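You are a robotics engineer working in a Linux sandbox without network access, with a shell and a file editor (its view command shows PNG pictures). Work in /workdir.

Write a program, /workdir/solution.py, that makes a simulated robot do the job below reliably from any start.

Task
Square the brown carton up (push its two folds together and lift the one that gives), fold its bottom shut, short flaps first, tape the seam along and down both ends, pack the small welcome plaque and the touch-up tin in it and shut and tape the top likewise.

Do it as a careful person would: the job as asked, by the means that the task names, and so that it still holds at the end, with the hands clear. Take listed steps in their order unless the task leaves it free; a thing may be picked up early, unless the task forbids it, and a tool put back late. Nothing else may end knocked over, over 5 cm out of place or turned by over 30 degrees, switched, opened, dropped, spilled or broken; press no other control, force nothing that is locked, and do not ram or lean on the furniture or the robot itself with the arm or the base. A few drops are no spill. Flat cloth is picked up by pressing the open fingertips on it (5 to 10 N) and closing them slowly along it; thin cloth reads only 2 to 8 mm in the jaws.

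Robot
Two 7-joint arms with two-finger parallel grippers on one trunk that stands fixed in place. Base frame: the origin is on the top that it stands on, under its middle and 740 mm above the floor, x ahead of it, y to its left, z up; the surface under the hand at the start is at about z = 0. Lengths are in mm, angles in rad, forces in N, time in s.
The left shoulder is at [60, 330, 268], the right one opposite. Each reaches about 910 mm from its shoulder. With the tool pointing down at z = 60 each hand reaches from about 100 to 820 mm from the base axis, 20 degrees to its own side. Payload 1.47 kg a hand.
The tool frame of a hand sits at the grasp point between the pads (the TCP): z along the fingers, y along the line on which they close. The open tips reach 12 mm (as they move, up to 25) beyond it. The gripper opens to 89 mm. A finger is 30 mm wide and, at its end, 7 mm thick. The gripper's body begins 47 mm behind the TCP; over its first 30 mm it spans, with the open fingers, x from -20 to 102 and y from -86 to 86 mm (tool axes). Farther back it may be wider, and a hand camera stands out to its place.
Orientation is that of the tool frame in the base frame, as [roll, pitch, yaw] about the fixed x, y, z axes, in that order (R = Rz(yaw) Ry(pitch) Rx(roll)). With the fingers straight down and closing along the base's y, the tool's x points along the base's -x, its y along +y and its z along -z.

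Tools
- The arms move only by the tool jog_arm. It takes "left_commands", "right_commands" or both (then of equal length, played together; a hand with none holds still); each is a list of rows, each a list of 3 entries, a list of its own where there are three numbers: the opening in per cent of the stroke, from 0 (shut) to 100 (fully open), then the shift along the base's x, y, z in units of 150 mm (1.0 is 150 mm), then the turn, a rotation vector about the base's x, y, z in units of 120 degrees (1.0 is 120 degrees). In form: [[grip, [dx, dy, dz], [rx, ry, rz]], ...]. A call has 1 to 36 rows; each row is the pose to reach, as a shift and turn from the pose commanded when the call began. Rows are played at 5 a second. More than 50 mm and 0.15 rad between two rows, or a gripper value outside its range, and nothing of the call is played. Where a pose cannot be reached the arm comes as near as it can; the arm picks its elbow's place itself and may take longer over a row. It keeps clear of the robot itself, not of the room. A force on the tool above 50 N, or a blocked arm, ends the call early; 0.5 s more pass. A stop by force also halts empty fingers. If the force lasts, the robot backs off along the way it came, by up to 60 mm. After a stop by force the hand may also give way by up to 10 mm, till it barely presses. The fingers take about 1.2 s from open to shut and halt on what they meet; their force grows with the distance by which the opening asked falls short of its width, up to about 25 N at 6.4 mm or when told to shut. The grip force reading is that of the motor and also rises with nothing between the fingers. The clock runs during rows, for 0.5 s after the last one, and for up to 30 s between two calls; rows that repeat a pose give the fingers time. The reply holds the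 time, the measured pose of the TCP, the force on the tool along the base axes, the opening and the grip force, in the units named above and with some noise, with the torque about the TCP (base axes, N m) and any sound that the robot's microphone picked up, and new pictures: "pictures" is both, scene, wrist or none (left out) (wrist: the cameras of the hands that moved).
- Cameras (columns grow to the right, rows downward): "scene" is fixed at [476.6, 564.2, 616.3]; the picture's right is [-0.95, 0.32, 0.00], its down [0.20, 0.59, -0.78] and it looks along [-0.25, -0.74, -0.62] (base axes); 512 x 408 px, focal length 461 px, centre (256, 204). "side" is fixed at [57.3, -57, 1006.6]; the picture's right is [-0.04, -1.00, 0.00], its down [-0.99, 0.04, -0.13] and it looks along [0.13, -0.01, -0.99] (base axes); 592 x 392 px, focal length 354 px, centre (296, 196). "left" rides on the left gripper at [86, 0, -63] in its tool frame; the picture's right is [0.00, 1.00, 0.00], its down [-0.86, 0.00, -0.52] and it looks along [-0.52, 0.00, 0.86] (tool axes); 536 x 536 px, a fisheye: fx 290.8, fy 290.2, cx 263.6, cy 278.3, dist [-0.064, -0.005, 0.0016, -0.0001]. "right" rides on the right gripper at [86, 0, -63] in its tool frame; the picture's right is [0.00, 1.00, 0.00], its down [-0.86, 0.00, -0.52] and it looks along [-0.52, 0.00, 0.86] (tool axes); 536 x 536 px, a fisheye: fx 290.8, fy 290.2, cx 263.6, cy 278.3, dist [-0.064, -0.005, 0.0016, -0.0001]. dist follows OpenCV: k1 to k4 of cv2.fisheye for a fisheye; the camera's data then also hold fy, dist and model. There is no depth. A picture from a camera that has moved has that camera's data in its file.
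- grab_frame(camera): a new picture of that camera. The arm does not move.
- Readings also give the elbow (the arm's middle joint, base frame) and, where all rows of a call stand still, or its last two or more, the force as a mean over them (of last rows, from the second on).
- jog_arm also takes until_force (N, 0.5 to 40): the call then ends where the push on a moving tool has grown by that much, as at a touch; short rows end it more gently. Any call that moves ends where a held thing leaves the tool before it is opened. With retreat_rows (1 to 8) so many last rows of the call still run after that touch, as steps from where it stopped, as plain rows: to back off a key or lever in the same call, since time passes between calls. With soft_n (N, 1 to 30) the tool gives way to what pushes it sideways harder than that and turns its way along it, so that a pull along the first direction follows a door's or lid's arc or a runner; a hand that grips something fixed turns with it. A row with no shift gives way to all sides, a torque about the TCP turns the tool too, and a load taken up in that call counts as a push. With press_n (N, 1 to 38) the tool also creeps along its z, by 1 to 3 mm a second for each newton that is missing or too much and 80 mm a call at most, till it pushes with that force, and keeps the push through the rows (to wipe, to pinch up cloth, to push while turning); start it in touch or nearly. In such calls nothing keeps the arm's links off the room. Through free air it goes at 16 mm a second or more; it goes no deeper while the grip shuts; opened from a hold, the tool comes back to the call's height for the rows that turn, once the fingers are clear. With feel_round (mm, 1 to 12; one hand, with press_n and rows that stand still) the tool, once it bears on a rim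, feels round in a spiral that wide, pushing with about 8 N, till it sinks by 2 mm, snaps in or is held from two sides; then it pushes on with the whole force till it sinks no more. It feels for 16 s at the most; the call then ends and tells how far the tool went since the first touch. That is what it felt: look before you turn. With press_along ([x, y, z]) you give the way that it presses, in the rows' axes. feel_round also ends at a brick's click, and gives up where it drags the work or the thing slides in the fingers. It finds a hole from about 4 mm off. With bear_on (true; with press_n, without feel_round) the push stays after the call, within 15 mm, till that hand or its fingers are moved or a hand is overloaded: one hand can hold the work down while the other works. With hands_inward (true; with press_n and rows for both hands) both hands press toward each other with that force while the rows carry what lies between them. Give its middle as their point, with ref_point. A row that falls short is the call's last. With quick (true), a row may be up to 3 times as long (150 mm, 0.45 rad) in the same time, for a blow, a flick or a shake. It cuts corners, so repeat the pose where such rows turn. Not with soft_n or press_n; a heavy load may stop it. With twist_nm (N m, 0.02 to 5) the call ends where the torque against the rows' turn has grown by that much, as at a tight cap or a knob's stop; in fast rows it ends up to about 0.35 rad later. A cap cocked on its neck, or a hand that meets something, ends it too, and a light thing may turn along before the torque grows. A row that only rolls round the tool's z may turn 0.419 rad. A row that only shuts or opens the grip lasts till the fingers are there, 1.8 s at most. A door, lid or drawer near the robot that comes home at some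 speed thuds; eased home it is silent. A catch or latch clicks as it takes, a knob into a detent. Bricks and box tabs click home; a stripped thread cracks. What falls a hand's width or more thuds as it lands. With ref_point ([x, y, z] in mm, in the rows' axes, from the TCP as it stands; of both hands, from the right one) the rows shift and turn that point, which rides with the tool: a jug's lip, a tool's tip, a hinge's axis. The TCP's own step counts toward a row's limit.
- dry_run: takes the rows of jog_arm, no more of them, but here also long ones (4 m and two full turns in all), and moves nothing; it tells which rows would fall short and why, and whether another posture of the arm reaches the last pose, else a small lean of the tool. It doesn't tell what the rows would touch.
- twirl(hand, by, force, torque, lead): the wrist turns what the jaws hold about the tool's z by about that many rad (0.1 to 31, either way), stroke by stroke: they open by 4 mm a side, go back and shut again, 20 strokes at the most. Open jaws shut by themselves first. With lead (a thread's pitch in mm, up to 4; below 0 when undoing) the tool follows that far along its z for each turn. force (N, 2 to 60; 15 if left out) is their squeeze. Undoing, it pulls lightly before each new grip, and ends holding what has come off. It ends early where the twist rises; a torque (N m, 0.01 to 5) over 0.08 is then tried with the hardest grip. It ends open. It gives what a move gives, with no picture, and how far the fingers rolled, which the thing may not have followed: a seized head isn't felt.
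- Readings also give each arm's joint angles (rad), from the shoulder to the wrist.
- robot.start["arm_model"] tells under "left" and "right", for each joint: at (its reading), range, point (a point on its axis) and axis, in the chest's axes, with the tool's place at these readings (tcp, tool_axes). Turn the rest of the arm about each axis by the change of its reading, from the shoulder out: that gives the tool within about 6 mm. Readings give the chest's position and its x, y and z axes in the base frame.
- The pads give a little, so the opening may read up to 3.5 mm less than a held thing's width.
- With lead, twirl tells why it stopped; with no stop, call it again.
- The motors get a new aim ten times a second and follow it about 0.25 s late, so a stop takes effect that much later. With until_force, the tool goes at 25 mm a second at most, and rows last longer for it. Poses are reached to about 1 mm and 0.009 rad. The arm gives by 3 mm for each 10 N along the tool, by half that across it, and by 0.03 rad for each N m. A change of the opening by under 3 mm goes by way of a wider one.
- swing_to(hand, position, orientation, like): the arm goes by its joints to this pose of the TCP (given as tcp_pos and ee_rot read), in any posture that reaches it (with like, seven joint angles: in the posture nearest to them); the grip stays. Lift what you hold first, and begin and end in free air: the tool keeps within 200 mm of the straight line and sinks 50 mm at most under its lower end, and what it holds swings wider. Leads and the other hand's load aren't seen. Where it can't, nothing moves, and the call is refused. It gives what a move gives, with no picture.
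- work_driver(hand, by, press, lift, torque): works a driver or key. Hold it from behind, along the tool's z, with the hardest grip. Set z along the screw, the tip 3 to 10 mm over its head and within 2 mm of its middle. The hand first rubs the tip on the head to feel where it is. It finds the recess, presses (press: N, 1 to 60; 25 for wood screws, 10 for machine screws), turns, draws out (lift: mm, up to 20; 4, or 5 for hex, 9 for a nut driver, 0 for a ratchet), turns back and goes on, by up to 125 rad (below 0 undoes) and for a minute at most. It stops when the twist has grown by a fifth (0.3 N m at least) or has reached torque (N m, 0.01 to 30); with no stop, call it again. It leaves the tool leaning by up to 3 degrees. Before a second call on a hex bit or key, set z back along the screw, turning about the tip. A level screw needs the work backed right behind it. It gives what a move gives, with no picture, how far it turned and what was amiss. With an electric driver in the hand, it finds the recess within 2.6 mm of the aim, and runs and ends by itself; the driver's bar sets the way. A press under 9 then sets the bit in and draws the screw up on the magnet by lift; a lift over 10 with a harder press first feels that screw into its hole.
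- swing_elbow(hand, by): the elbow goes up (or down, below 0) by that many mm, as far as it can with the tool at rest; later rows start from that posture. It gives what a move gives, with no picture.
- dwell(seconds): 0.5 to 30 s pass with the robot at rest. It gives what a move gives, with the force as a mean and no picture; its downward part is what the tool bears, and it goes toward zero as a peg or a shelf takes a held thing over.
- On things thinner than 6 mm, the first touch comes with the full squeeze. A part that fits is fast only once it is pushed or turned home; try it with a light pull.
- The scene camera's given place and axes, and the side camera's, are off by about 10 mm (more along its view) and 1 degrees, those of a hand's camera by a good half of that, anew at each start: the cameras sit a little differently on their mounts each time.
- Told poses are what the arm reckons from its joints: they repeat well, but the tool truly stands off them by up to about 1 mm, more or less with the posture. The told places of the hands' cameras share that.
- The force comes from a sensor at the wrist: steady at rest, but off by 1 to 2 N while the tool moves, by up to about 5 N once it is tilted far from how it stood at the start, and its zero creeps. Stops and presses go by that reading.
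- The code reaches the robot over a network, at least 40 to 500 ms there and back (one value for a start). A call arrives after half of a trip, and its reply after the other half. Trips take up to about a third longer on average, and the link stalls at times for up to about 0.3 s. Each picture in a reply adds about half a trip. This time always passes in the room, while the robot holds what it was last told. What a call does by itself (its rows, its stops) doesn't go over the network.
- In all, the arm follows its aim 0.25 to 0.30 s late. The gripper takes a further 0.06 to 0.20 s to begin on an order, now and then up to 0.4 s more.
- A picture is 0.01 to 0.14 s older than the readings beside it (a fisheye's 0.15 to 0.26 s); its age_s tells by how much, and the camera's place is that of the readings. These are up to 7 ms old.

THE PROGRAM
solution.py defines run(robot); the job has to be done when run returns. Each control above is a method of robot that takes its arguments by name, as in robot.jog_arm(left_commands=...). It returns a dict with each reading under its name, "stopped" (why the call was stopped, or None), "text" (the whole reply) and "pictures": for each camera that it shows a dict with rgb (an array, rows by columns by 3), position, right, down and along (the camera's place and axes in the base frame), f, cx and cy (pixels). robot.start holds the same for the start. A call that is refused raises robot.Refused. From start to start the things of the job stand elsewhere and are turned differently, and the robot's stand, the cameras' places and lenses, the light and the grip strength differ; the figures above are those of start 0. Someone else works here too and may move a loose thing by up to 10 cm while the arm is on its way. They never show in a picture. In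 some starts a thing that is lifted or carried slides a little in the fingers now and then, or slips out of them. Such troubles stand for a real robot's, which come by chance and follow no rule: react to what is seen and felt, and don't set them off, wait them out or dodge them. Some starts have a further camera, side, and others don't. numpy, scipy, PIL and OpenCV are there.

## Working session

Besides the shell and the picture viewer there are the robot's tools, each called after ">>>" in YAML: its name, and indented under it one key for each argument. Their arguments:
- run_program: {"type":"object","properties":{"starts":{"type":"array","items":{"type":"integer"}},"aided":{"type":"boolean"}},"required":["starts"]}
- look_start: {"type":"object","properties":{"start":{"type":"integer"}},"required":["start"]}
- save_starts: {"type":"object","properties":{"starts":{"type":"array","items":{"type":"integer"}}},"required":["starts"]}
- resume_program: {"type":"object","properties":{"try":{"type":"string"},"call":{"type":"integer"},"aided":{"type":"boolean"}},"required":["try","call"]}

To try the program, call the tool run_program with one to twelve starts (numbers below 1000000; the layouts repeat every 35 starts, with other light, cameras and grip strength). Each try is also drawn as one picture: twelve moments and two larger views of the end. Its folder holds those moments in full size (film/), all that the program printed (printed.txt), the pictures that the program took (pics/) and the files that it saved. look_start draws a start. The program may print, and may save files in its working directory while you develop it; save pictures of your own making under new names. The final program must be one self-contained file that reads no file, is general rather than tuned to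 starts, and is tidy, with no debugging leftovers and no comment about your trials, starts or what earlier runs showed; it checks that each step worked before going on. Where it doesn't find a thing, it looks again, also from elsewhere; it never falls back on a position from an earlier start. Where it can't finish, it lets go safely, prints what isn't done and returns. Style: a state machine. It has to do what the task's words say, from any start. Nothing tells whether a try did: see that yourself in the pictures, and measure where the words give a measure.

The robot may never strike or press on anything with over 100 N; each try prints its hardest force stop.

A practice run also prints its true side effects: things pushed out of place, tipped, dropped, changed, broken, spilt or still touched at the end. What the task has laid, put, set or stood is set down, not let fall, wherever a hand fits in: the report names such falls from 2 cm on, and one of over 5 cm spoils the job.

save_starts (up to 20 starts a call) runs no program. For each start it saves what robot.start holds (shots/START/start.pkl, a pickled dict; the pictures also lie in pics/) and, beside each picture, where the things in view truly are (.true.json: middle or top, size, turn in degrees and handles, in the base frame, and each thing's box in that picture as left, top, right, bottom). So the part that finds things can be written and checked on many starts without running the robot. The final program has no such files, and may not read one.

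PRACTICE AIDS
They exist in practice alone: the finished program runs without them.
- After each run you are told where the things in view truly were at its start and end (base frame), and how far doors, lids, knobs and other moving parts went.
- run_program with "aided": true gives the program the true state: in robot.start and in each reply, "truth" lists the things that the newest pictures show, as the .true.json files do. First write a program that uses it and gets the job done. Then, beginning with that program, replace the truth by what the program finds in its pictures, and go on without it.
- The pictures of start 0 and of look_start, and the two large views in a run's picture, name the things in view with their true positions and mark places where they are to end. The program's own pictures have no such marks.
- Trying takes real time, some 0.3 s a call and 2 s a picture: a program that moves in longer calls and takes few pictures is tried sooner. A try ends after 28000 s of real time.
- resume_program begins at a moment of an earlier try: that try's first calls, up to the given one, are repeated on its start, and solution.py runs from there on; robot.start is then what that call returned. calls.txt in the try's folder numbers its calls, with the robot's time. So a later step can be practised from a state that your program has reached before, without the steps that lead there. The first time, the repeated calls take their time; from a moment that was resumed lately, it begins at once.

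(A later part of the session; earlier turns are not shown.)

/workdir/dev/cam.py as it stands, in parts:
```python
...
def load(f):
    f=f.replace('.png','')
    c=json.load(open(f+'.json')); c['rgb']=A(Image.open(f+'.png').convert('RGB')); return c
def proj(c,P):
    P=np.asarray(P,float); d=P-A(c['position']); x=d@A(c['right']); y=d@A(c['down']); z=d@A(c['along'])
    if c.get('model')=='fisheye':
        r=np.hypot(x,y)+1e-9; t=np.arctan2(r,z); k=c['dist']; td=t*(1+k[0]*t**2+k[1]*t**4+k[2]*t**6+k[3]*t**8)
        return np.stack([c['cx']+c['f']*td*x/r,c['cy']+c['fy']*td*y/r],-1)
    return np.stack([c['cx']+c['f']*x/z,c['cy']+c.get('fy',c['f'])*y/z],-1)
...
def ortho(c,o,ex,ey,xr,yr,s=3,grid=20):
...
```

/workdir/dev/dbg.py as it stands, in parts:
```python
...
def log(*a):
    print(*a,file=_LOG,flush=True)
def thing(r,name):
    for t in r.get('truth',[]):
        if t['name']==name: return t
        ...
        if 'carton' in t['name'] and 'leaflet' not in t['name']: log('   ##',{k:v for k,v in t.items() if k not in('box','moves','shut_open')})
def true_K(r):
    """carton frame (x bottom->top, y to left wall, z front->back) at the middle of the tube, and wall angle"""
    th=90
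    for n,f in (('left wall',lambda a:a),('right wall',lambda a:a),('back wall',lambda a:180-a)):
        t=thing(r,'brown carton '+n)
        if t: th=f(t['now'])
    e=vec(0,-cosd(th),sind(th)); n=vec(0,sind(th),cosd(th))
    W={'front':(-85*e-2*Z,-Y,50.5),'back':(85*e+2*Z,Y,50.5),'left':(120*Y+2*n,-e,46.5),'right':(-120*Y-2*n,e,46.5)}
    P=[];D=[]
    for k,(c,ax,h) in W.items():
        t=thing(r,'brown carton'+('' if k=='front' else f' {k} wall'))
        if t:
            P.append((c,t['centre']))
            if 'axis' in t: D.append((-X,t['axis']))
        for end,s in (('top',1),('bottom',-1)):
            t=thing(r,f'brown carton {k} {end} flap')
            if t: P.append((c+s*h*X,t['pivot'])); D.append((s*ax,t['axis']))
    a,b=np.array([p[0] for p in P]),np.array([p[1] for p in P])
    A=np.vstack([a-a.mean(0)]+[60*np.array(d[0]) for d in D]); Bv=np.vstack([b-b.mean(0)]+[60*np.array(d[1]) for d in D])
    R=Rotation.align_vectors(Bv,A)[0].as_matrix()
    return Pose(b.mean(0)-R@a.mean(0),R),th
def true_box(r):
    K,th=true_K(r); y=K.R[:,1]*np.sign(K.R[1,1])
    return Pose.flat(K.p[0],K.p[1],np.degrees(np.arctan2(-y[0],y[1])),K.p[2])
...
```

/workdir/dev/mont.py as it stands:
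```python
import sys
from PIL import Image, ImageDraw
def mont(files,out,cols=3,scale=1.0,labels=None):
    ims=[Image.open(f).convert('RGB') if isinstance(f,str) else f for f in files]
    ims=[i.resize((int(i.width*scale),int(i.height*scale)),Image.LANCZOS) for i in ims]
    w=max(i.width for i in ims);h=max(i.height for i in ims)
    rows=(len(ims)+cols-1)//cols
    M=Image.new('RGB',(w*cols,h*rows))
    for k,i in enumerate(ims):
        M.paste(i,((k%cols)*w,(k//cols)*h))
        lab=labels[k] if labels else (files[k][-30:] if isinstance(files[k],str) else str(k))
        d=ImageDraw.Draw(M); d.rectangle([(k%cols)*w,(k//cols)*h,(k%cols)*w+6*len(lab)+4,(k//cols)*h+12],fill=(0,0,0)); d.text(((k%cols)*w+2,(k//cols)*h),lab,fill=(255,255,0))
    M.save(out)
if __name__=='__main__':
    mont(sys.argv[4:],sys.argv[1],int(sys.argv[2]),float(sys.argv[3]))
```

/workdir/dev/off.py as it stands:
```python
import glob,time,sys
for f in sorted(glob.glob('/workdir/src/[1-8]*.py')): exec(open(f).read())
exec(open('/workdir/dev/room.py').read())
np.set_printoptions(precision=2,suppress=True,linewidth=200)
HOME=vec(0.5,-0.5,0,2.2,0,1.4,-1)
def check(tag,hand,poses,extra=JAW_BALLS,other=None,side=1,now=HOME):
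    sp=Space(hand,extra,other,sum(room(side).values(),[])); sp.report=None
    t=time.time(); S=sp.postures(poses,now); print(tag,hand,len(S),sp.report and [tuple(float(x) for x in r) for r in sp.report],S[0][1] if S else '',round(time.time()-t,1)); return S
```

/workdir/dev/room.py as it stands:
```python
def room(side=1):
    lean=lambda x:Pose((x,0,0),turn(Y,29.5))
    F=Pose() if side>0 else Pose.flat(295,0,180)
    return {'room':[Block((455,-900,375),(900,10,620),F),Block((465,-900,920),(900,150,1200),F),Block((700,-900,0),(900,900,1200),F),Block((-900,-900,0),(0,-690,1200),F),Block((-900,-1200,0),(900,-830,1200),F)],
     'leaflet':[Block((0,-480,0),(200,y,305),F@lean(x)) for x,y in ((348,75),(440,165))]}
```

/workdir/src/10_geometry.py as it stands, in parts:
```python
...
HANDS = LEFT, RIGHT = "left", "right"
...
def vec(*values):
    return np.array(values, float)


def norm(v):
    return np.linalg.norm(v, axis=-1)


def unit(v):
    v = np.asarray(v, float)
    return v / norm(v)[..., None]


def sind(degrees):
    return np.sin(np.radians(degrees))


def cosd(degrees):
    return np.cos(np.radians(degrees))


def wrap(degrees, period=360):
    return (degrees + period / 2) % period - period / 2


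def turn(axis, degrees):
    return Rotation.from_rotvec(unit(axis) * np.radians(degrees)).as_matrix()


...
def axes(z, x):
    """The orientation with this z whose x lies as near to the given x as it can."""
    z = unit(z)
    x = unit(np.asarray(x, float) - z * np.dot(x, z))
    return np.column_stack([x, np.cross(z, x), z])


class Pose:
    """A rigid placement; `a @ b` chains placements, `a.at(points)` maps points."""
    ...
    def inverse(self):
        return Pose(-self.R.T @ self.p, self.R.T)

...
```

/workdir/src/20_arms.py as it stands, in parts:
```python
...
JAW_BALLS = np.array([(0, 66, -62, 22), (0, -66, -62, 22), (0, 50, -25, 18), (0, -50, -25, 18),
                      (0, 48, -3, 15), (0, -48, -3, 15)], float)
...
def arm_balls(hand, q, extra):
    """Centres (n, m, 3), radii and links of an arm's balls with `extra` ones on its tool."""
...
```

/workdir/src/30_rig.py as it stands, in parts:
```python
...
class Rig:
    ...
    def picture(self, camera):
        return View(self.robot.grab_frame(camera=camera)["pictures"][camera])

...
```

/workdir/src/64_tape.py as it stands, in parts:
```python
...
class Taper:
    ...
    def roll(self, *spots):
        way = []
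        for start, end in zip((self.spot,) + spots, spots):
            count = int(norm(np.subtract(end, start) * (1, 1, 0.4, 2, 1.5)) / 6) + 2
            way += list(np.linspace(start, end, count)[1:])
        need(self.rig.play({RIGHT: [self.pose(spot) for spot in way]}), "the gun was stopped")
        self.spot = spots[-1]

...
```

View /tmp/a.png

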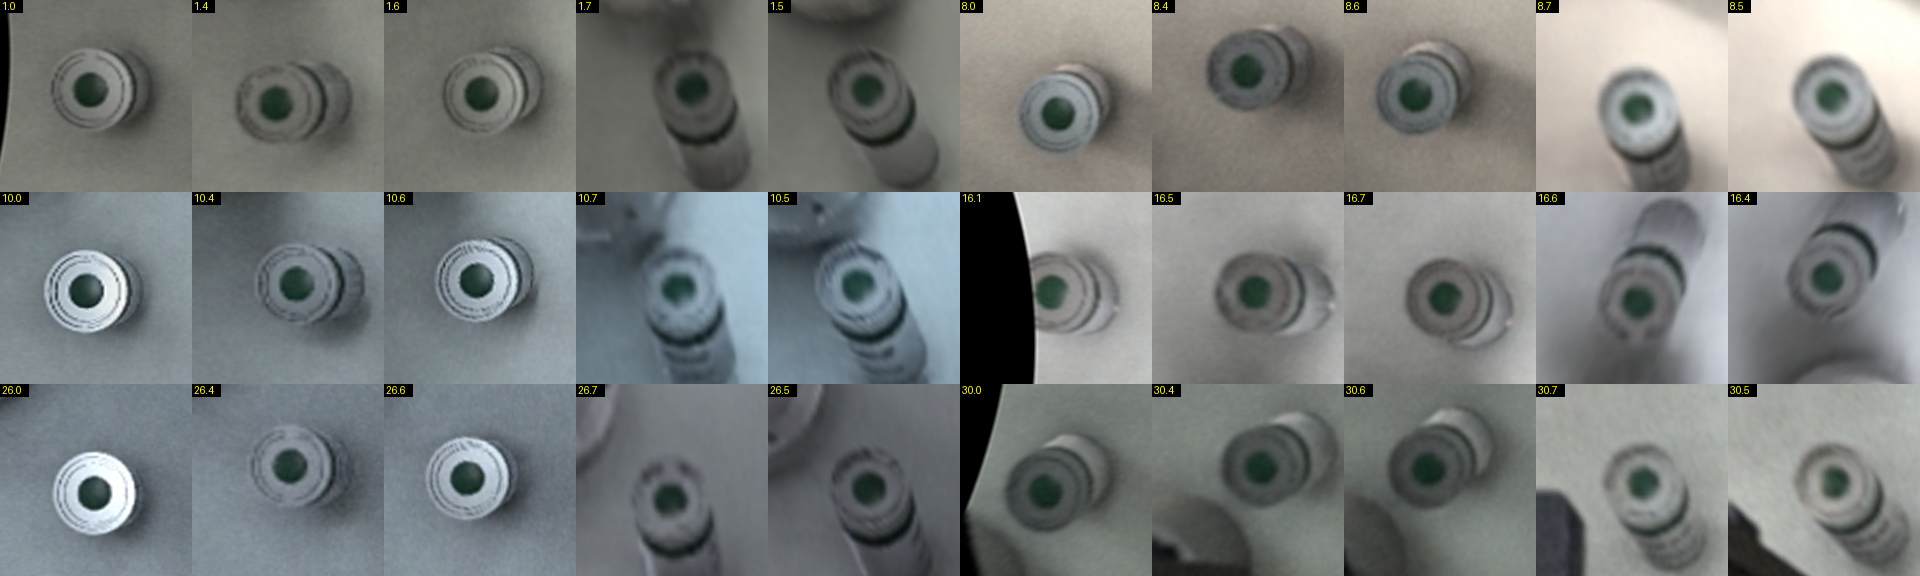

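View /tmp/b.png

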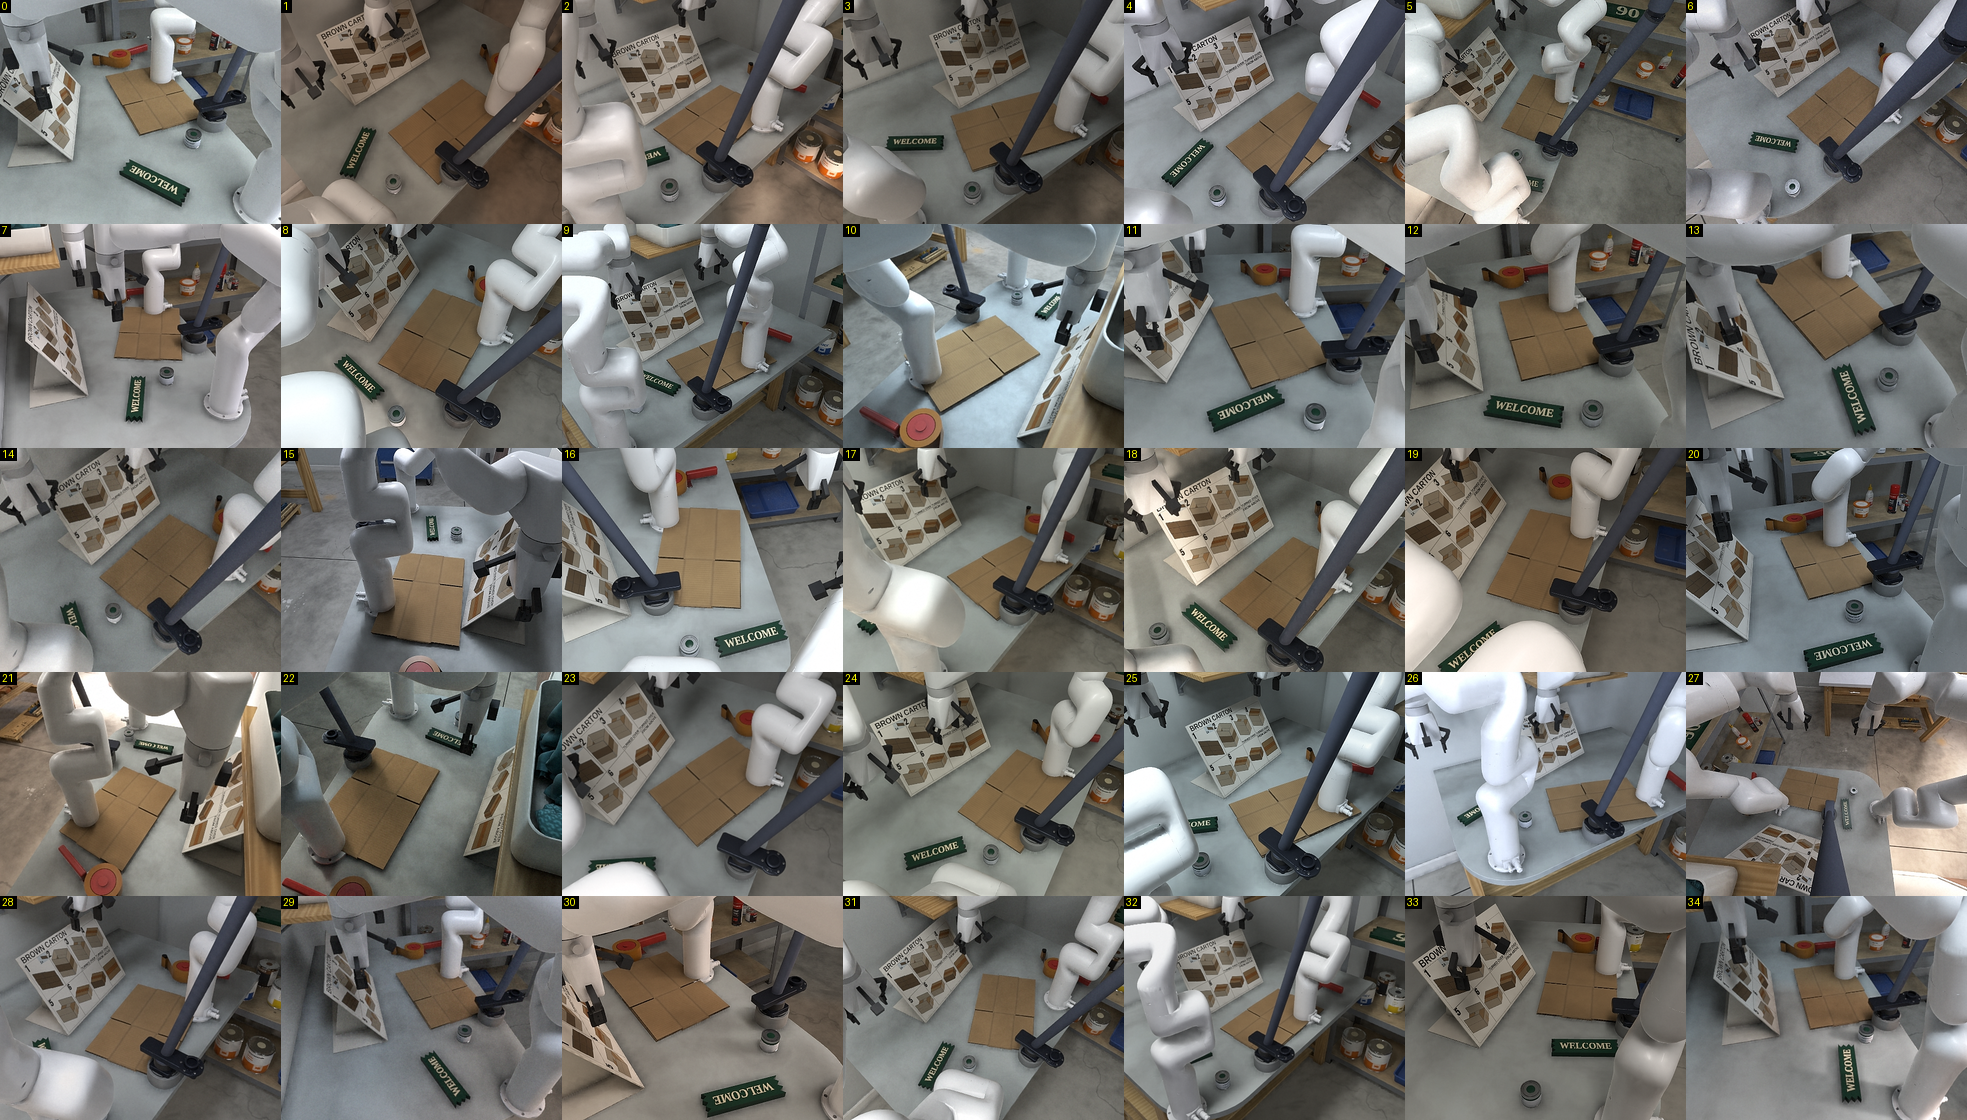

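```bash
cd /workdir && python3 - <<'E'
import pickle,sys; sys.path.insert(0,'dev')
from mont import *; from cam import *
ims=[]
for s in (1,10):
    V=pickle.load(open(f'runs/046_start{s}/views.pkl','rb'))
    T={t['name']:t for v in V for t in v[3] or []}
    for n,k,z,xr,yr in (('red tape gun',3,50,(-170,170),(-85,85)),('small welcome plaque',4,19,(-170,170),(-85,85))):
        t=T[n]; a=np.radians(t['yaw']); c=dict(V[k][1]); c['rgb']=np.asarray(c['rgb'],np.uint8)
        ims.append(ortho(c,(*t['centre'][:2],z),(np.cos(a),np.sin(a),0),(-np.sin(a),np.cos(a),0),xr,yr,1.9,0))
mont(ims[::2]+ims[1::2],'/tmp/b.png',2,1)
# colour statistics
TR=pickle.load(open('dev/truth.pkl','rb'))
def at(c,t,l):
    a=np.radians(t['yaw']); o=A(t['handles'][0] if 'handles' in t else t['centre']); l=A(l,float)
    P=np.column_stack([o[0]+l[:,0]*np.cos(a)-l[:,1]*np.sin(a),o[1]+l[:,0]*np.sin(a)+l[:,1]*np.cos(a),l[:,2]])
    uv=proj(c,P).round().astype(int); return np.median(np.asarray(c['rgb'])[uv[:,1].clip(0,535),uv[:,0].clip(0,535)],0)
def f(c): return '%3d %5.2f %5.2f'%(c[1],np.log(c[0]/c[1]),np.log(c[1]/c[2]))
ring=lambda x,y,z,r:[(x+r*np.cos(a),y+r*np.sin(a),z) for a in np.arange(0,6.2,.3)]
for s in (1,8,10,26,30):
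    V=pickle.load(open(f'runs/046_start{s}/views.pkl','rb')); T={t['name']:t for v in V for t in v[3] or []}
    G,C,P,N=T['red tape gun'],T['brown carton'],T['small welcome plaque'],T['touch-up tin']
    print(s,'| table',f(at(V[5][1],C,ring(85,190,0,30))),'| card',f(at(V[5][1],C,ring(85,0,12,80))),'| hub',f(at(V[3][1],G,ring(129,27,54,20))),'| reel',f(at(V[3][1],G,ring(129,27,54,46))),'| tab',f(at(V[3][1],G,ring(129,27,0,90))),'| plq',f(at(V[4][1],P,[(x,y,19) for x in range(-80,80,10) for y in(-19,19)])),'| tab',f(at(V[4][1],P,ring(0,0,0,120))))
E
```

```text
1 | table 130 -0.02  0.06 | card  83  0.24  0.36 | hub  28  1.28  0.24 | reel  58  0.39  0.88 | tab  76  0.05  0.13 | plq  53 -0.29  0.20 | tab 138 -0.01  0.05
8 | table 174 -0.01  0.04 | card 114  0.21  0.33 | hub  44  1.08  0.12 | reel  87  0.41  0.78 | tab 103  0.00  0.11 | plq  96  0.05  0.09 | tab 115  0.05  0.07
10 | table 162 -0.15 -0.09 | card 114  0.09  0.23 | hub  45  1.01  0.02 | reel  87  0.31  0.78 | tab 107 -0.10 -0.01 | plq  85 -0.23  0.01 | tab 161 -0.09 -0.02
26 | table  95 -0.04 -0.03 | card  66  0.23  0.28 | hub  26  1.24  0.08 | reel  54  0.43  0.81 | tab  73  0.08 -0.03 | plq  69 -0.27  0.03 | tab 142 -0.10 -0.05Traceback (most recent call last):
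  File "<stdin>", line 21, in <module>
KeyError: 'red tape gun'
```

View /tmp/b.png

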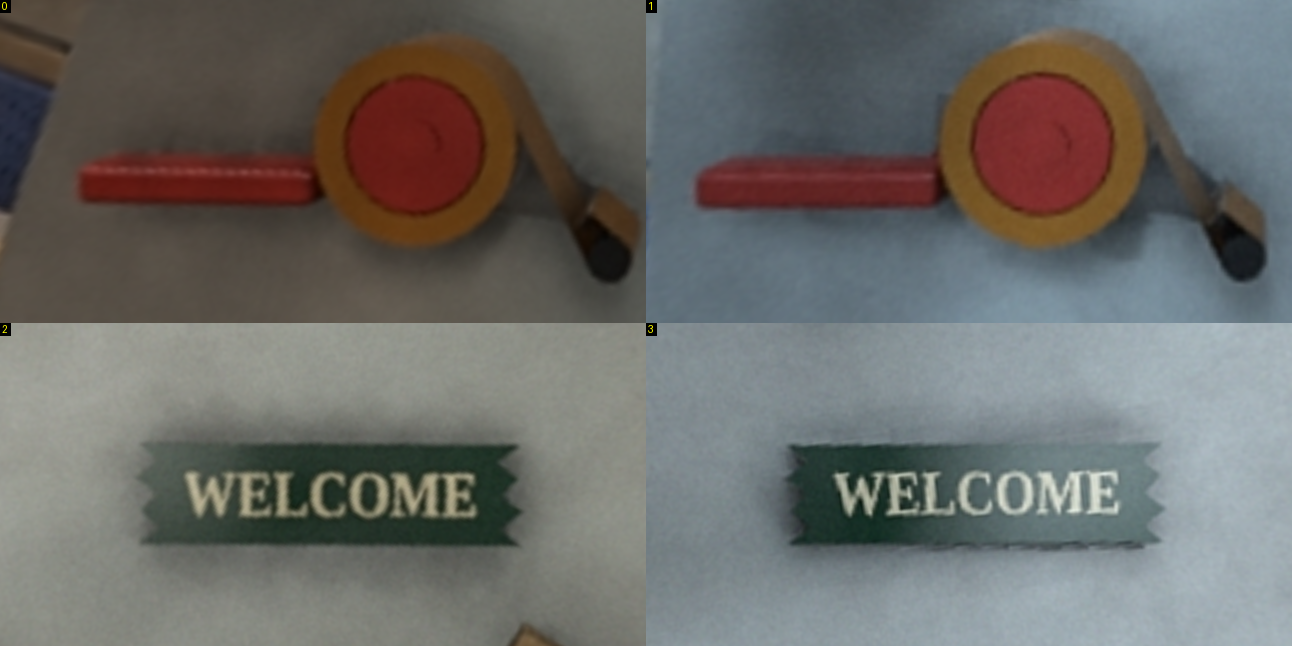

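```bash
cd /workdir && cat > src/40_view.py <<'E'
# ---------------------------------------------------------------- pictures

POSTS = np.array([(0, 0, z, 30) for z in range(120, 700, 35)] + [(0, 0, 25, 58), (0, 0, 70, 45)]
                 + [(x, 0, 90, 42) for x in (-80, -40, 0, 40)]
                 + [(60, y, z, 66 - z / 15) for y in (-330, 330) for z in range(0, 200, 40)], float)
MOUNT_DOUBT = vec(6, 6, 6, 0.01, 0.01, 0.01)        # how far a hand camera may sit off its told place


class View:
    """A hand camera's picture, with the balls of the robot that stand in it."""

    def __init__(self, hand, picture, balls):
        rgb = np.asarray(picture["rgb"], np.float32)
        self.hand, self.light = hand, np.log(cv2.GaussianBlur(rgb, (0, 0), 0.7) + 6)
        self.told = Pose(picture["position"], np.column_stack([picture[k] for k in ("right", "down", "along")]))
        self.centre, self.focal = vec(picture["cx"], picture["cy"]), vec(picture["f"], picture["fy"])
        self.bend = np.append(picture["dist"][::-1], 1)
        self.balls = balls[norm(balls[:, :3] - self.told.p) > balls[:, 3] + 15]
        self.pose = self.told

    def correct(self, mount):
        self.pose = self.told @ Pose(mount[:3], Rotation.from_rotvec(mount[3:]).as_matrix())

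    def pixels(self, points):
        local = (points - self.pose.p) @ self.pose.R
        aside = norm(local[..., :2]) + 1e-9
        angle = np.minimum(np.arctan2(aside, local[..., 2]), 1.6)
        return self.centre + self.focal * local[..., :2] * (angle * np.polyval(self.bend, angle ** 2) / aside)[..., None]

    def holds(self, pixels):
        size = vec(*self.light.shape[1::-1])
        return (np.abs(pixels - size / 2) < size / 2 - 4).all(-1) & (norm((pixels - self.centre) / self.focal) < 0.98)

    def sees(self, points):
        rays, centres = points - self.pose.p, self.balls[:, :3] - self.pose.p
        nearest = np.clip(unit(rays) @ centres.T, 0, norm(rays)[..., None])
        miss = norm(centres) ** 2 - 2 * nearest * (unit(rays) @ centres.T) + nearest ** 2
        return self.holds(self.pixels(points)) & (miss > self.balls[:, 3] ** 2).all(-1)

    def tint(self, colour, pixels):
        """How strongly these pixels show a colour, given as weights of log red, green and blue."""
        return ndimage.map_coordinates(self.light @ colour, np.moveaxis(pixels, -1, 0)[::-1], order=1, mode="nearest")


def cuboid(corner, opposite):
    return np.stack(np.meshgrid(*zip(corner, opposite)), -1).reshape(-1, 3).astype(float)


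def disc(x, y, z, radius):
    return np.array([(x + radius * cosd(a), y + radius * sind(a), z) for a in range(0, 360, 15)])


class Figure:
    """A thing as it shows: convex parts of one colour. Its values are x, y, yaw and those that
    `build` makes the parts from; `doubt` tells how far off each may be."""

    def __init__(self, colour, build, pose=Pose(), values=(), doubt=()):
        self.colour, self.build = colour, build
        self.values, self.doubt = vec(*pose.p[:2], pose.yaw, *values), vec(40, 40, 15, *doubt)
        self.match = self.seen = 0.0

    @property
    def pose(self):
        return Pose.flat(*self.values[:3])

    def corners(self, values):
        return Pose.flat(*values[:3]).at(np.vstack(self.build(*values[3:])))

    def outline(self, view):
        """Visible points of the outline as weights of the corners, and their normals in the picture."""
        corners = self.corners(self.values)
        rays = (corners - view.pose.p) @ axes(corners.mean(0) - view.pose.p, view.pose.R[:, 0])
        flat = (300 * rays[:, :2] / np.maximum(rays[:, 2:], 1)).astype(np.float32)
        firsts = np.cumsum([0] + [len(part) for part in self.build(*self.values[3:])])
        rims = [first + cv2.convexHull(flat[first:last], returnPoints=False)[:, 0]
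                for first, last in zip(firsts, firsts[1:])]
        weights, tangents, pick = [], [], np.eye(len(corners))
        for rim in rims:
            for a, b in zip(rim, np.roll(rim, -1)):
                count = int(norm(flat[b] - flat[a]) / 6 + 0.8)
                for share in (np.arange(count) + 0.5) / max(count, 1):
                    weight = pick[a] + share * (pick[b] - pick[a])
                    x, y, depth = weight @ rays
                    beside = 300 * vec(x, y) / depth + 3 * unit(flat[b] - flat[a])[::-1] * (1, -1)
                    if all(cv2.pointPolygonTest(flat[other], beside, True) < -2 for other in rims):
                        weights.append(weight)
                        tangents.append(unit(corners[b] - corners[a]))
        weights = np.reshape(weights, (-1, len(corners)))
        points = weights @ corners
        shown = view.sees(points)
        ahead = view.pixels(points + np.reshape(tangents, (-1, 3))) - view.pixels(points)
        return weights[shown], unit(ahead[shown])[:, ::-1] * (1, -1)


def find_edges(view, colour, pixels, normals, span):
    """How far along each normal the colour ends, and whether it does."""
    steps = np.arange(-span - 4, span + 4.1, 0.25)
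    probes = pixels[:, None] + steps[:, None] * normals[:, None]
    fall = -14 * ndimage.gaussian_filter1d(view.tint(colour, probes), 4, order=1) * view.holds(probes)
    peak = (fall == ndimage.maximum_filter1d(fall, 9)) & (fall > 0.25) & (np.abs(steps) <= span)
    best = (peak * np.minimum(fall, 0.7) * np.exp(-0.7 * (steps / span) ** 2)).argmax(1)
    return steps[best], peak.any(1)


def fit(figures, views, mounts, spans=(18, 10, 6, 4), calibrate=False):
    """Moves the figures' outlines onto the edges in the views; to calibrate, the cameras too."""
    unknowns = [(figure.values, figure.values.copy(), figure.doubt) for figure in figures]
    unknowns += [(mounts[hand], np.zeros(6), MOUNT_DOUBT) for hand in HANDS if calibrate]

    def outline_pixels():
        for view in views:
            view.correct(mounts[view.hand])
        corners = {figure: figure.corners(figure.values) for figure in figures}
        return [view.pixels(weights @ corners[figure]) for figure, view, weights, _ in outlines]

    for view in views:
        view.correct(mounts[view.hand])
    for span in spans:
        outlines = [(figure, view, *figure.outline(view)) for figure in figures for view in views]
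        pixels = outline_pixels()
        offsets, found = map(np.concatenate, zip(*[find_edges(view, figure.colour, some, normals, span)
                                                   for (figure, view, _, normals), some in zip(outlines, pixels)]))
        pixels, normals, slopes = np.vstack(pixels), np.vstack([outline[3] for outline in outlines]), []
        for values, _, doubt in unknowns:
            for nudge in np.diag(doubt / 100):
                values += nudge
                slopes.append(100 * ((np.vstack(outline_pixels()) - pixels) * normals).sum(1))
                values -= nudge
        slopes, left = np.array(slopes), offsets
        strain = np.concatenate([(values - expected) / doubt for values, expected, doubt in unknowns])
        for scale in np.geomspace(span, span / 5, 6):
            trust = 0.3 * found / (1 + (left / scale) ** 2)
            step = np.linalg.solve(slopes * trust @ slopes.T + np.eye(len(slopes)), slopes * trust @ offsets - strain)
            left = offsets - step @ slopes
        for values, _, doubt in unknowns:
            values += step[:len(values)] * doubt
            step = step[len(values):]
    for figure in figures:
        own = np.concatenate([np.full(len(weights), other is figure) for other, _, weights, _ in outlines])
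        figure.seen = own.sum()
        figure.match = (own & found & (np.abs(left) < 2)).sum() / max(own.sum(), 1)


CELL = 4
GROUND = np.stack(np.meshgrid(np.arange(-260, 720, CELL), np.arange(-800, 800, CELL), [0], indexing="ij"), -1)[:, :, 0]


def search(figure, views, yaws, count=3):
    """The likeliest poses of a low thing, from the views laid over each other on its top's level."""
    parts = figure.build(*figure.values[3:])
    points, shown, sights = GROUND + np.vstack(parts)[:, 2].max() * Z, 0, 1e-6
    for view in views:
        seen, tint = view.sees(points), view.tint(figure.colour, view.pixels(points))
        if seen.any():
            shown, sights = shown + seen * np.clip(tint - np.median(tint[seen]), 0, 1), sights + seen
    shown, seen = np.float32(shown / sights), np.float32(sights > 0.5)
    half, scores = int(norm(np.vstack(parts)[:, :2]).max() / CELL) + 8, []
    for yaw in yaws:
        inside = np.zeros((2 * half + 1,) * 2, np.float32)
        for part in parts:
            cells = np.round((part @ turn(Z, yaw).T)[:, 1::-1] / CELL + half).astype(np.int32)
            cv2.fillConvexPoly(inside, cv2.convexHull(cells), 1)
        around = np.float32(np.abs(ndimage.distance_transform_edt(1 - inside) - 3.5) < 2)
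        inner, outer = (cv2.filter2D(shown, -1, mask) / np.maximum(cv2.filter2D(seen, -1, mask), 0.7 * mask.sum())
                        for mask in (inside, around))
        scores.append(inner - outer)
    best, poses = np.max(scores, 0), []
    for _ in range(count):
        cell = np.unravel_index(best.argmax(), best.shape)
        if best[cell] > 0.25:
            poses.append(Pose.flat(*GROUND[cell][:2], yaws[np.argmax([score[cell] for score in scores])]))
            poses[-1].score = best[cell]  # DEV
        best[norm(GROUND - GROUND[cell]) < 60] = 0
    return poses


E
cat > src/45_figures.py <<'E'
# ---------------------------------------------------------------- how the things look
# Each colour is scaled so that the thing stands out from the table by about 1.

BROWN, RED, GREEN = vec(2, 0, -2), vec(1.1, -1.6, 0.5), vec(-2.2, 3, -1.1)


def flat_parts():
    return [np.vstack([cuboid((-136, 120, 0), (136, 120, 8)), cuboid((-136, -290, 4), (136, -290, 13))])]


def plaque_parts():
    return [cuboid((-96, -26, 0), (96, 26, 19))]


def tin_parts():
    return [disc(0, 0, 45, 11)]


def gun_parts():
    return [cuboid((-60, -11.5, 12), (65, 11.5, 46)), disc(129, 27, 54, 36)]


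E
cat > dev/p1.py <<'E'
exec(open('/workdir/dev/off.py').read())
import pickle
from PIL import Image
sys.path.insert(0,'/workdir/dev'); from mont import mont
def balls_of(st):
    B=[POSTS]
    for h,(q,w) in st.items():
        c,r,_=arm_balls(h,q,JAW_BALLS*vec(1,.3+.007*w/.888,1,1)); B.append(np.column_stack([c[0],r]))
    return np.vstack(B)
def draw(v,figs,rgb=None,mask=False):
    im=np.clip(np.exp(v.light)-6,0,255); im=(255*(im/255)**.7).astype(np.uint8).copy()
    if mask:
        P=GROUND[::2,::2].reshape(-1,3); px=v.pixels(P); bad=v.holds(px)&~v.sees(P)
        for p in px[bad].astype(int): im[p[1],p[0]]=(0,255,255)
    for f in figs:
        W,n=f.outline(v); px=v.pixels(W@f.corners(f.values)); o,ok=find_edges(v,f.colour,px,n,4)
        for p,g in zip(px,ok&(abs(o)<2)): cv2.circle(im,tuple(np.round(p).astype(int).tolist()),1,(0,255,0) if g else (255,0,255),-1)
    return Image.fromarray(im)
KIND={'brown carton':(BROWN,flat_parts,range(-90,90,5)),'small welcome plaque':(GREEN,plaque_parts,range(0,180,8)),'red tape gun':(RED,gun_parts,range(0,360,8)),'touch-up tin':(GREEN,tin_parts,[0])}
def true_pose(t):
    return Pose.flat(*(t['handles'][0] if 'handles' in t else t['centre'])[:2],t['yaw']+(90 if t['name']=='brown carton' else 0))
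if __name__=='__main__':
  ims=[]
  for s in (1,8,10,16,26,30):
    D=pickle.load(open(f'/workdir/runs/046_start{s}/views.pkl','rb')); T=dict(pickle.load(open('/workdir/dev/truth.pkl','rb'))[s]); T.update({t['name']:t for v in D for t in v[3] or []})
    V=[View(D[k][0],D[k][1],balls_of(D[k][2])) for k in map(int,sys.argv[1])]; M={h:np.zeros(6) for h in HANDS}; F={}; t0=time.time(); sc={}
    for n,(c,b,y) in KIND.items():
        if n=='touch-up tin': t1=time.time(); fit(list(F.values()),V,M,calibrate=True); t2=time.time()
        if n=='brown carton' and s==16: y=range(90,270,5)
        P=search(Figure(c,b),V,y); sc[n]=[round(float(p.score),2) for p in P]; F[n]=Figure(c,b,P[0])
    fit(list(F.values()),V,M,(6,4),calibrate=True)
    print(s,'t %.1f %.1f'%(t1-t0,t2-t1),*[M[h]*vec(1,1,1,57,57,57) for h in HANDS])
    for n,f in F.items():
        e=(true_pose(T[n]).inverse()@f.pose) if n in T else Pose((99,99,99))
        print('   %-8s'%n[-7:],e.p[:2].round(1),'%.1f'%wrap(e.yaw,180),'match %.2f'%f.match,f.seen,sc[n])
    if s in (8,): ims+=[draw(v,F.values(),mask=True) for v in V]
  mont(ims,'/tmp/a.png',3,1.15)
E
python3 dev/p1.py 014567
```

```text
1 t 4.2 0.4 [-2.39 -0.52  6.42  0.48 -0.13 -0.25] [ 9.02 -0.52 -9.78  0.09  0.28 -0.54]
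    carton  [-1.  -1.9] 0.7 match 0.92 521 [0.83, 0.6, 0.6]
    plaque  [-4.2 -1. ] -0.1 match 0.81 310 [0.54, 0.35, 0.32]
   ape gun  [ 4.8 -2.2] 1.0 match 0.90 93 [0.49, 0.42, 0.4]
   -up tin  [2.1 0.4] 16.3 match 0.92 97 [0.42, 0.39, 0.35]
8 t 4.1 0.4 [ 8.83 -2.68 -4.34 -0.44  0.71  0.05] [ 0.23  3.72 -5.07 -0.4   0.23 -0.08]
    carton  [-0.5 -0.9] 0.2 match 0.98 612 [0.73, 0.5, 0.44]
    plaque  [ 2.4 -1.7] 0.1 match 0.66 327 [0.47, 0.31, 0.29]
   ape gun  [-1.  0.] -1.4 match 0.88 94 [0.64, 0.5, 0.45]
   -up tin  [ 111.1 -242.6] -54.0 match 0.58 144 [0.49, 0.48, 0.47]
10 t 4.0 0.4 [ 0.87  3.69 -0.05 -0.33  0.14  0.05] [ 4.04 -0.17 -5.44 -0.09 -0.02  0.44]
    carton  [-2.3 -3.1] -0.1 match 0.94 586 [0.78, 0.6, 0.49]
    plaque  [3.2 0.7] 0.3 match 0.82 270 [0.5, 0.35, 0.3]
   ape gun  [-1.5 -3.3] 0.9 match 0.88 101 [0.56, 0.47, 0.43]
   -up tin  [-204.6 -927.8] 12.0 match 0.00 0 [0.47, 0.4, 0.38]
16 t 3.9 0.3 [ -1.56  -0.34 -12.65   0.27   0.01   0.29] [-1.42  1.33  0.96 -0.23  0.06  0.5 ]
    carton  [-0.1  0.4] 0.3 match 0.92 537 [0.75, 0.52, 0.48]
    plaque  [ 1.1 -1.5] 0.3 match 0.85 323 [0.45, 0.25]
   ape gun  [99. 99.] 0.0 match 0.77 137 [0.64, 0.64, 0.63]
   -up tin  [-34.9  91.8] -70.0 match 0.56 124 [0.5, 0.46, 0.45]
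26 t 4.2 0.4 [ 4.89  1.81 -2.02 -0.01  0.72  0.16] [ 2.18  1.08 -0.57 -0.63 -0.4   0.11]
    carton  [-0.3 -3. ] 0.2 match 0.92 553 [0.83, 0.58, 0.58]
    plaque  [ 1.2 -1.4] 0.4 match 0.78 197 [0.49, 0.33, 0.29]
   ape gun  [ 2.9 -5.7] 0.9 match 0.95 97 [0.58, 0.46, 0.43]
   -up tin  [610.  318.5] 79.0 match 0.00 0 [0.5, 0.4, 0.4]
30 t 4.7 0.4 [ 2.84  4.08 -0.4  -0.47  0.56  0.27] [ 1.89  1.93 -8.81 -0.18  0.4  -0.66]
    carton  [ 0.2 -3.3] -0.1 match 0.93 518 [0.76, 0.52, 0.51]
    plaque  [-2.   0.3] -0.2 match 0.86 322 [0.46, 0.28]
   ape gun  [ 3.4 -7.4] 1.8 match 0.84 91 [0.51, 0.48, 0.45]
   -up tin  [246.5 -36. ] -21.0 match 0.52 138 [0.46, 0.45, 0.44]
```

View /tmp/a.png

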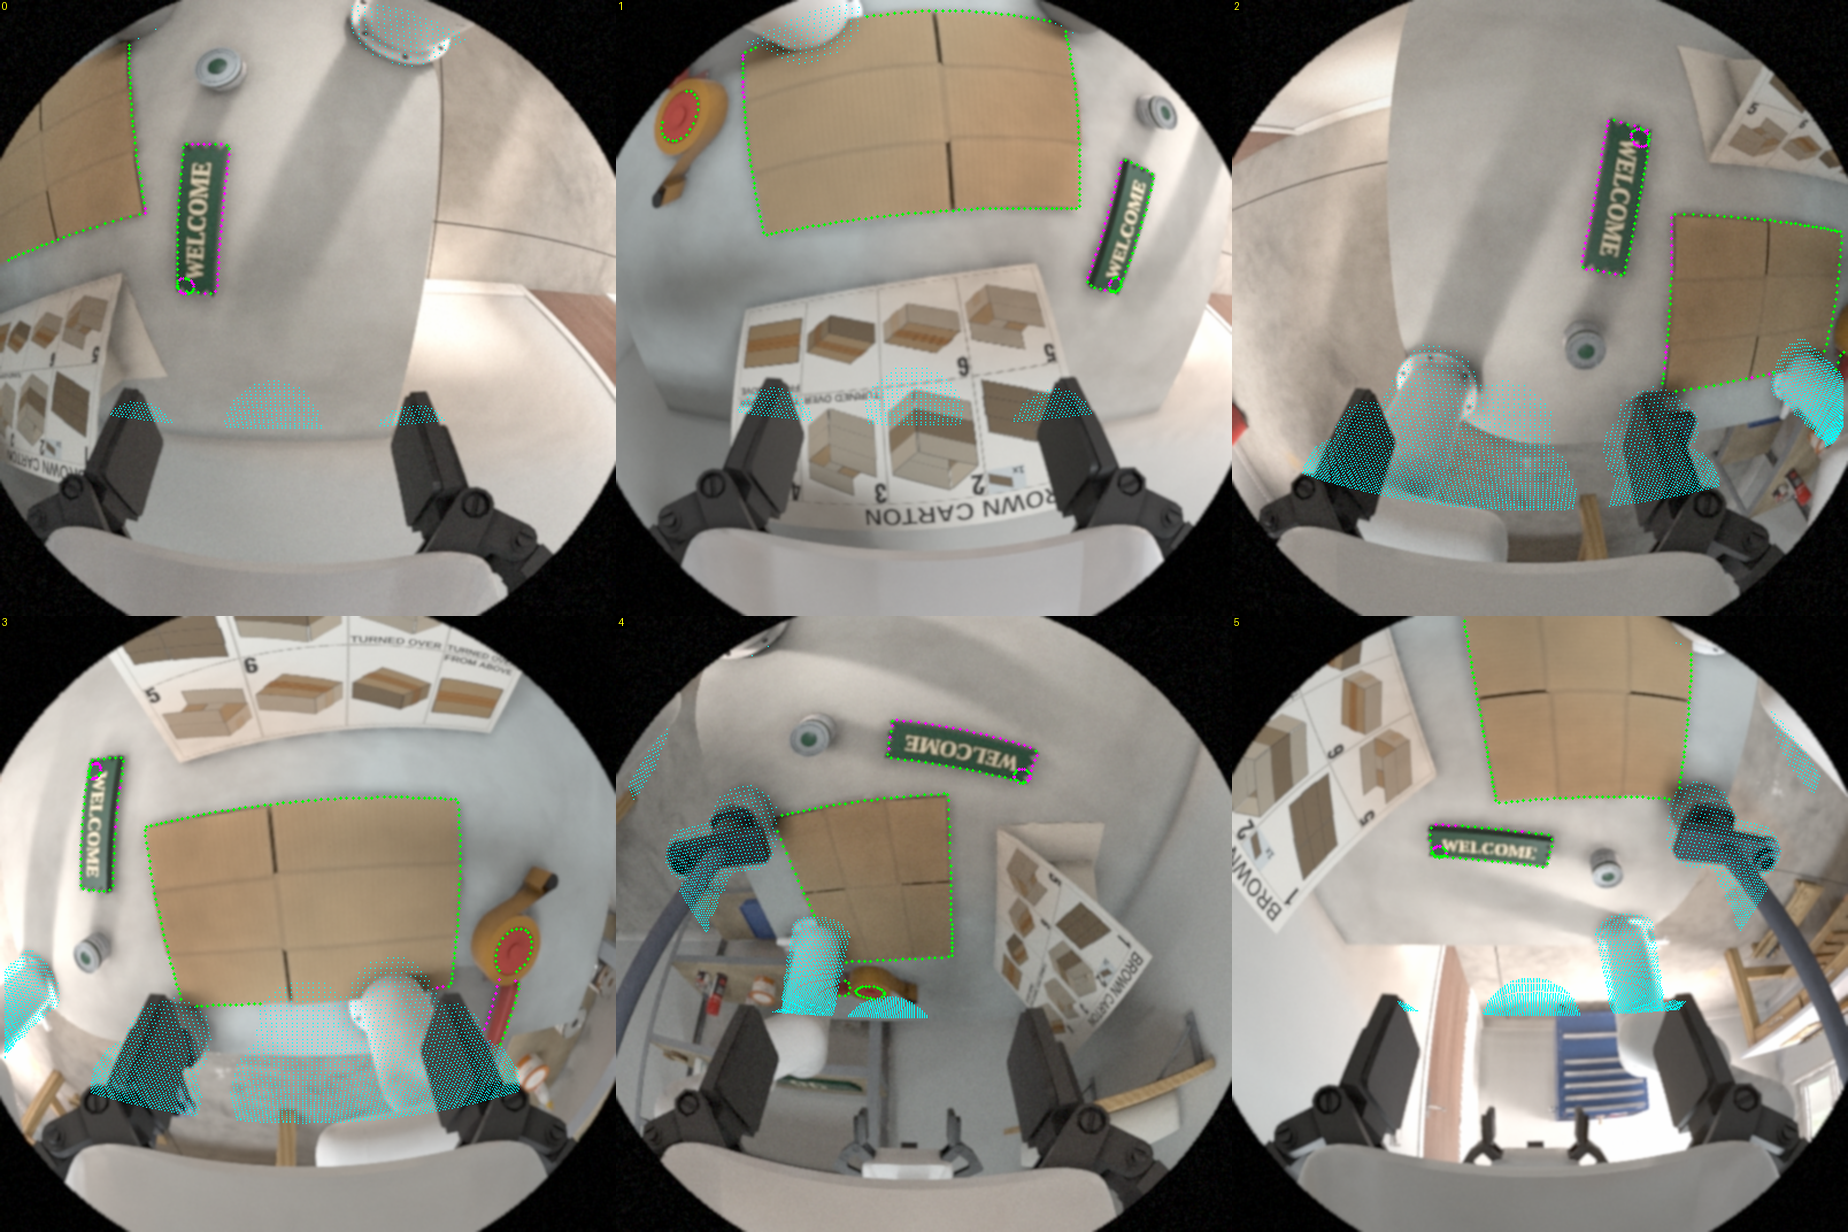

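```bash
cd /workdir && cat > /tmp/p2.py <<'E'
__name__='x'; exec(open('/workdir/dev/p1.py').read())
src=open('/workdir/dev/dbg.py').read(); exec(src[src.index('def thing'):src.index('def ang')]); exec(src[src.index('def true_K'):src.index('def true_box')])
DARK=vec(-1.5,2,-1)
def flat(xl,xr,yl,yr,zl,zr,zb): return [np.vstack([cuboid((-xl,yl,0),(xl,yl,zl)),cuboid((-xr,yr,zb),(xr,yr,zr))])]
def plq(x,y,z,z0): return [cuboid((-x,-y,z0),(x,y,z))]
def tin(z,r): return [disc(0,0,z,r)]
def gun(x0,x1,y0,y1,z0,z1,cx,cy,cz,r): return [cuboid((x0,y0,z0),(x1,y1,z1)),disc(cx,cy,cz,r)]
out={}
for s in (1,8,10,16,26,30):
    D=pickle.load(open(f'/workdir/runs/046_start{s}/views.pkl','rb')); T=dict(pickle.load(open('/workdir/dev/truth.pkl','rb'))[s]); T.update({t['name']:t for v in D for t in v[3] or []})
    V=[View(d[0],d[1],balls_of(d[2])) for d in D]; M={h:np.zeros(6) for h in HANDS}
    K,_=true_K({'truth':list(T.values())}); C=Pose.flat(*K.at((0,85,0))[:2],K.yaw)
    F={'flat':Figure(BROWN,flat,C,(136,136,120,-290,8,13,4),[4]*7),'plq':Figure(DARK,plq,true_pose(T['small welcome plaque']),(96,26,19,0),[4]*4),'tin':Figure(GREEN,tin,true_pose(T['touch-up tin']),(45,11),[4]*2)}
    if 'red tape gun' in T: F['gun']=Figure(RED,gun,true_pose(T['red tape gun']),(-60,65,-11.5,11.5,12,46,129,27,54,36),[5]*10)
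    for f in F.values(): f.doubt[:3]=(.1,.1,.3)
    F['flat'].doubt[2]=.05
    fit(list(F.values()),V,M,(18,10,6,4,3,3),calibrate=True)
    print(s,*[M[h]*vec(1,1,1,57,57,57) for h in HANDS])
    for n,f in F.items(): out.setdefault(n,[]).append([*f.values[3:],f.match])
for n,o in out.items(): print(n); print(np.round(o,1))
E
python3 /tmp/p2.py
```

```text
1 [-1.53 -1.67  8.01  0.42 -0.21 -0.22] [ 7.04 -0.23 -9.49  0.12  0.3  -0.2 ]
8 [ 9.84 -1.95 -2.29 -0.19  0.63  0.01] [ 0.1   2.89 -1.07 -0.26  0.15  0.05]
10 [ 1.51  3.    2.37 -0.31  0.2  -0.11] [ 3.9  -0.46 -1.65  0.07 -0.05  0.4 ]
16 [-2.74 -0.29 -9.73  0.49  0.07  0.39] [-0.5   1.48  2.07 -0.19 -0.05  0.58]
26 [2.4  2.63 1.33 0.25 0.95 0.2 ] [-0.3   2.76  2.06 -0.25 -0.26  0.33]
30 [ 3.13  1.88  0.96 -0.55  0.53  0.29] [ 1.92  0.23 -6.82 -0.31  0.26 -0.41]
flat
[[ 135.6  136.7  117.1 -287.4   10.1   12.2    5.     1. ]
 [ 134.8  137.   118.5 -287.3    5.7   11.5    3.8    1. ]
 [ 133.2  136.5  115.9 -285.6    8.9   15.1    5.5    1. ]
 [ 135.6  137.8  118.7 -289.1    5.1   11.2    3.8    0.9]
 [ 135.6  138.2  116.1 -288.6    7.    12.4    5.4    0.9]
 [ 134.6  137.5  116.8 -289.4    5.5   11.4    4.     0.9]]
plq
[[92.  25.1 19.6  3.8  0.9]
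 [94.3 23.8 19.1  1.6  0.9]
 [92.6 25.5 17.8  3.   0.9]
 [93.6 25.  18.2  2.7  0.9]
 [93.  25.6 19.1  4.5  0.9]
 [92.9 25.  18.2  2.7  0.9]]
tin
[[47.   9.3  1. ]
 [47.1  8.4  0.9]
 [46.5  9.8  1. ]
 [45.3  9.   1. ]
 [45.6  9.6  1. ]
 [46.1  8.6  1. ]]
gun
[[-58.4  65.4  -9.    9.8  13.4  41.9 129.8  25.9  51.3  36.7   1. ]
 [-58.5  63.   -9.3   9.2  13.5  41.7 129.4  26.4  52.5  36.5   1. ]
 [-59.9  64.   -9.1   9.4  13.6  41.9 128.4  27.3  53.   36.7   1. ]
 [-57.3  66.3 -10.6   8.1  15.1  43.2 130.4  25.1  53.9  36.8   1. ]
 [-57.8  66.3 -11.2   6.9  13.7  42.  130.   25.1  52.7  36.5   1. ]]
```

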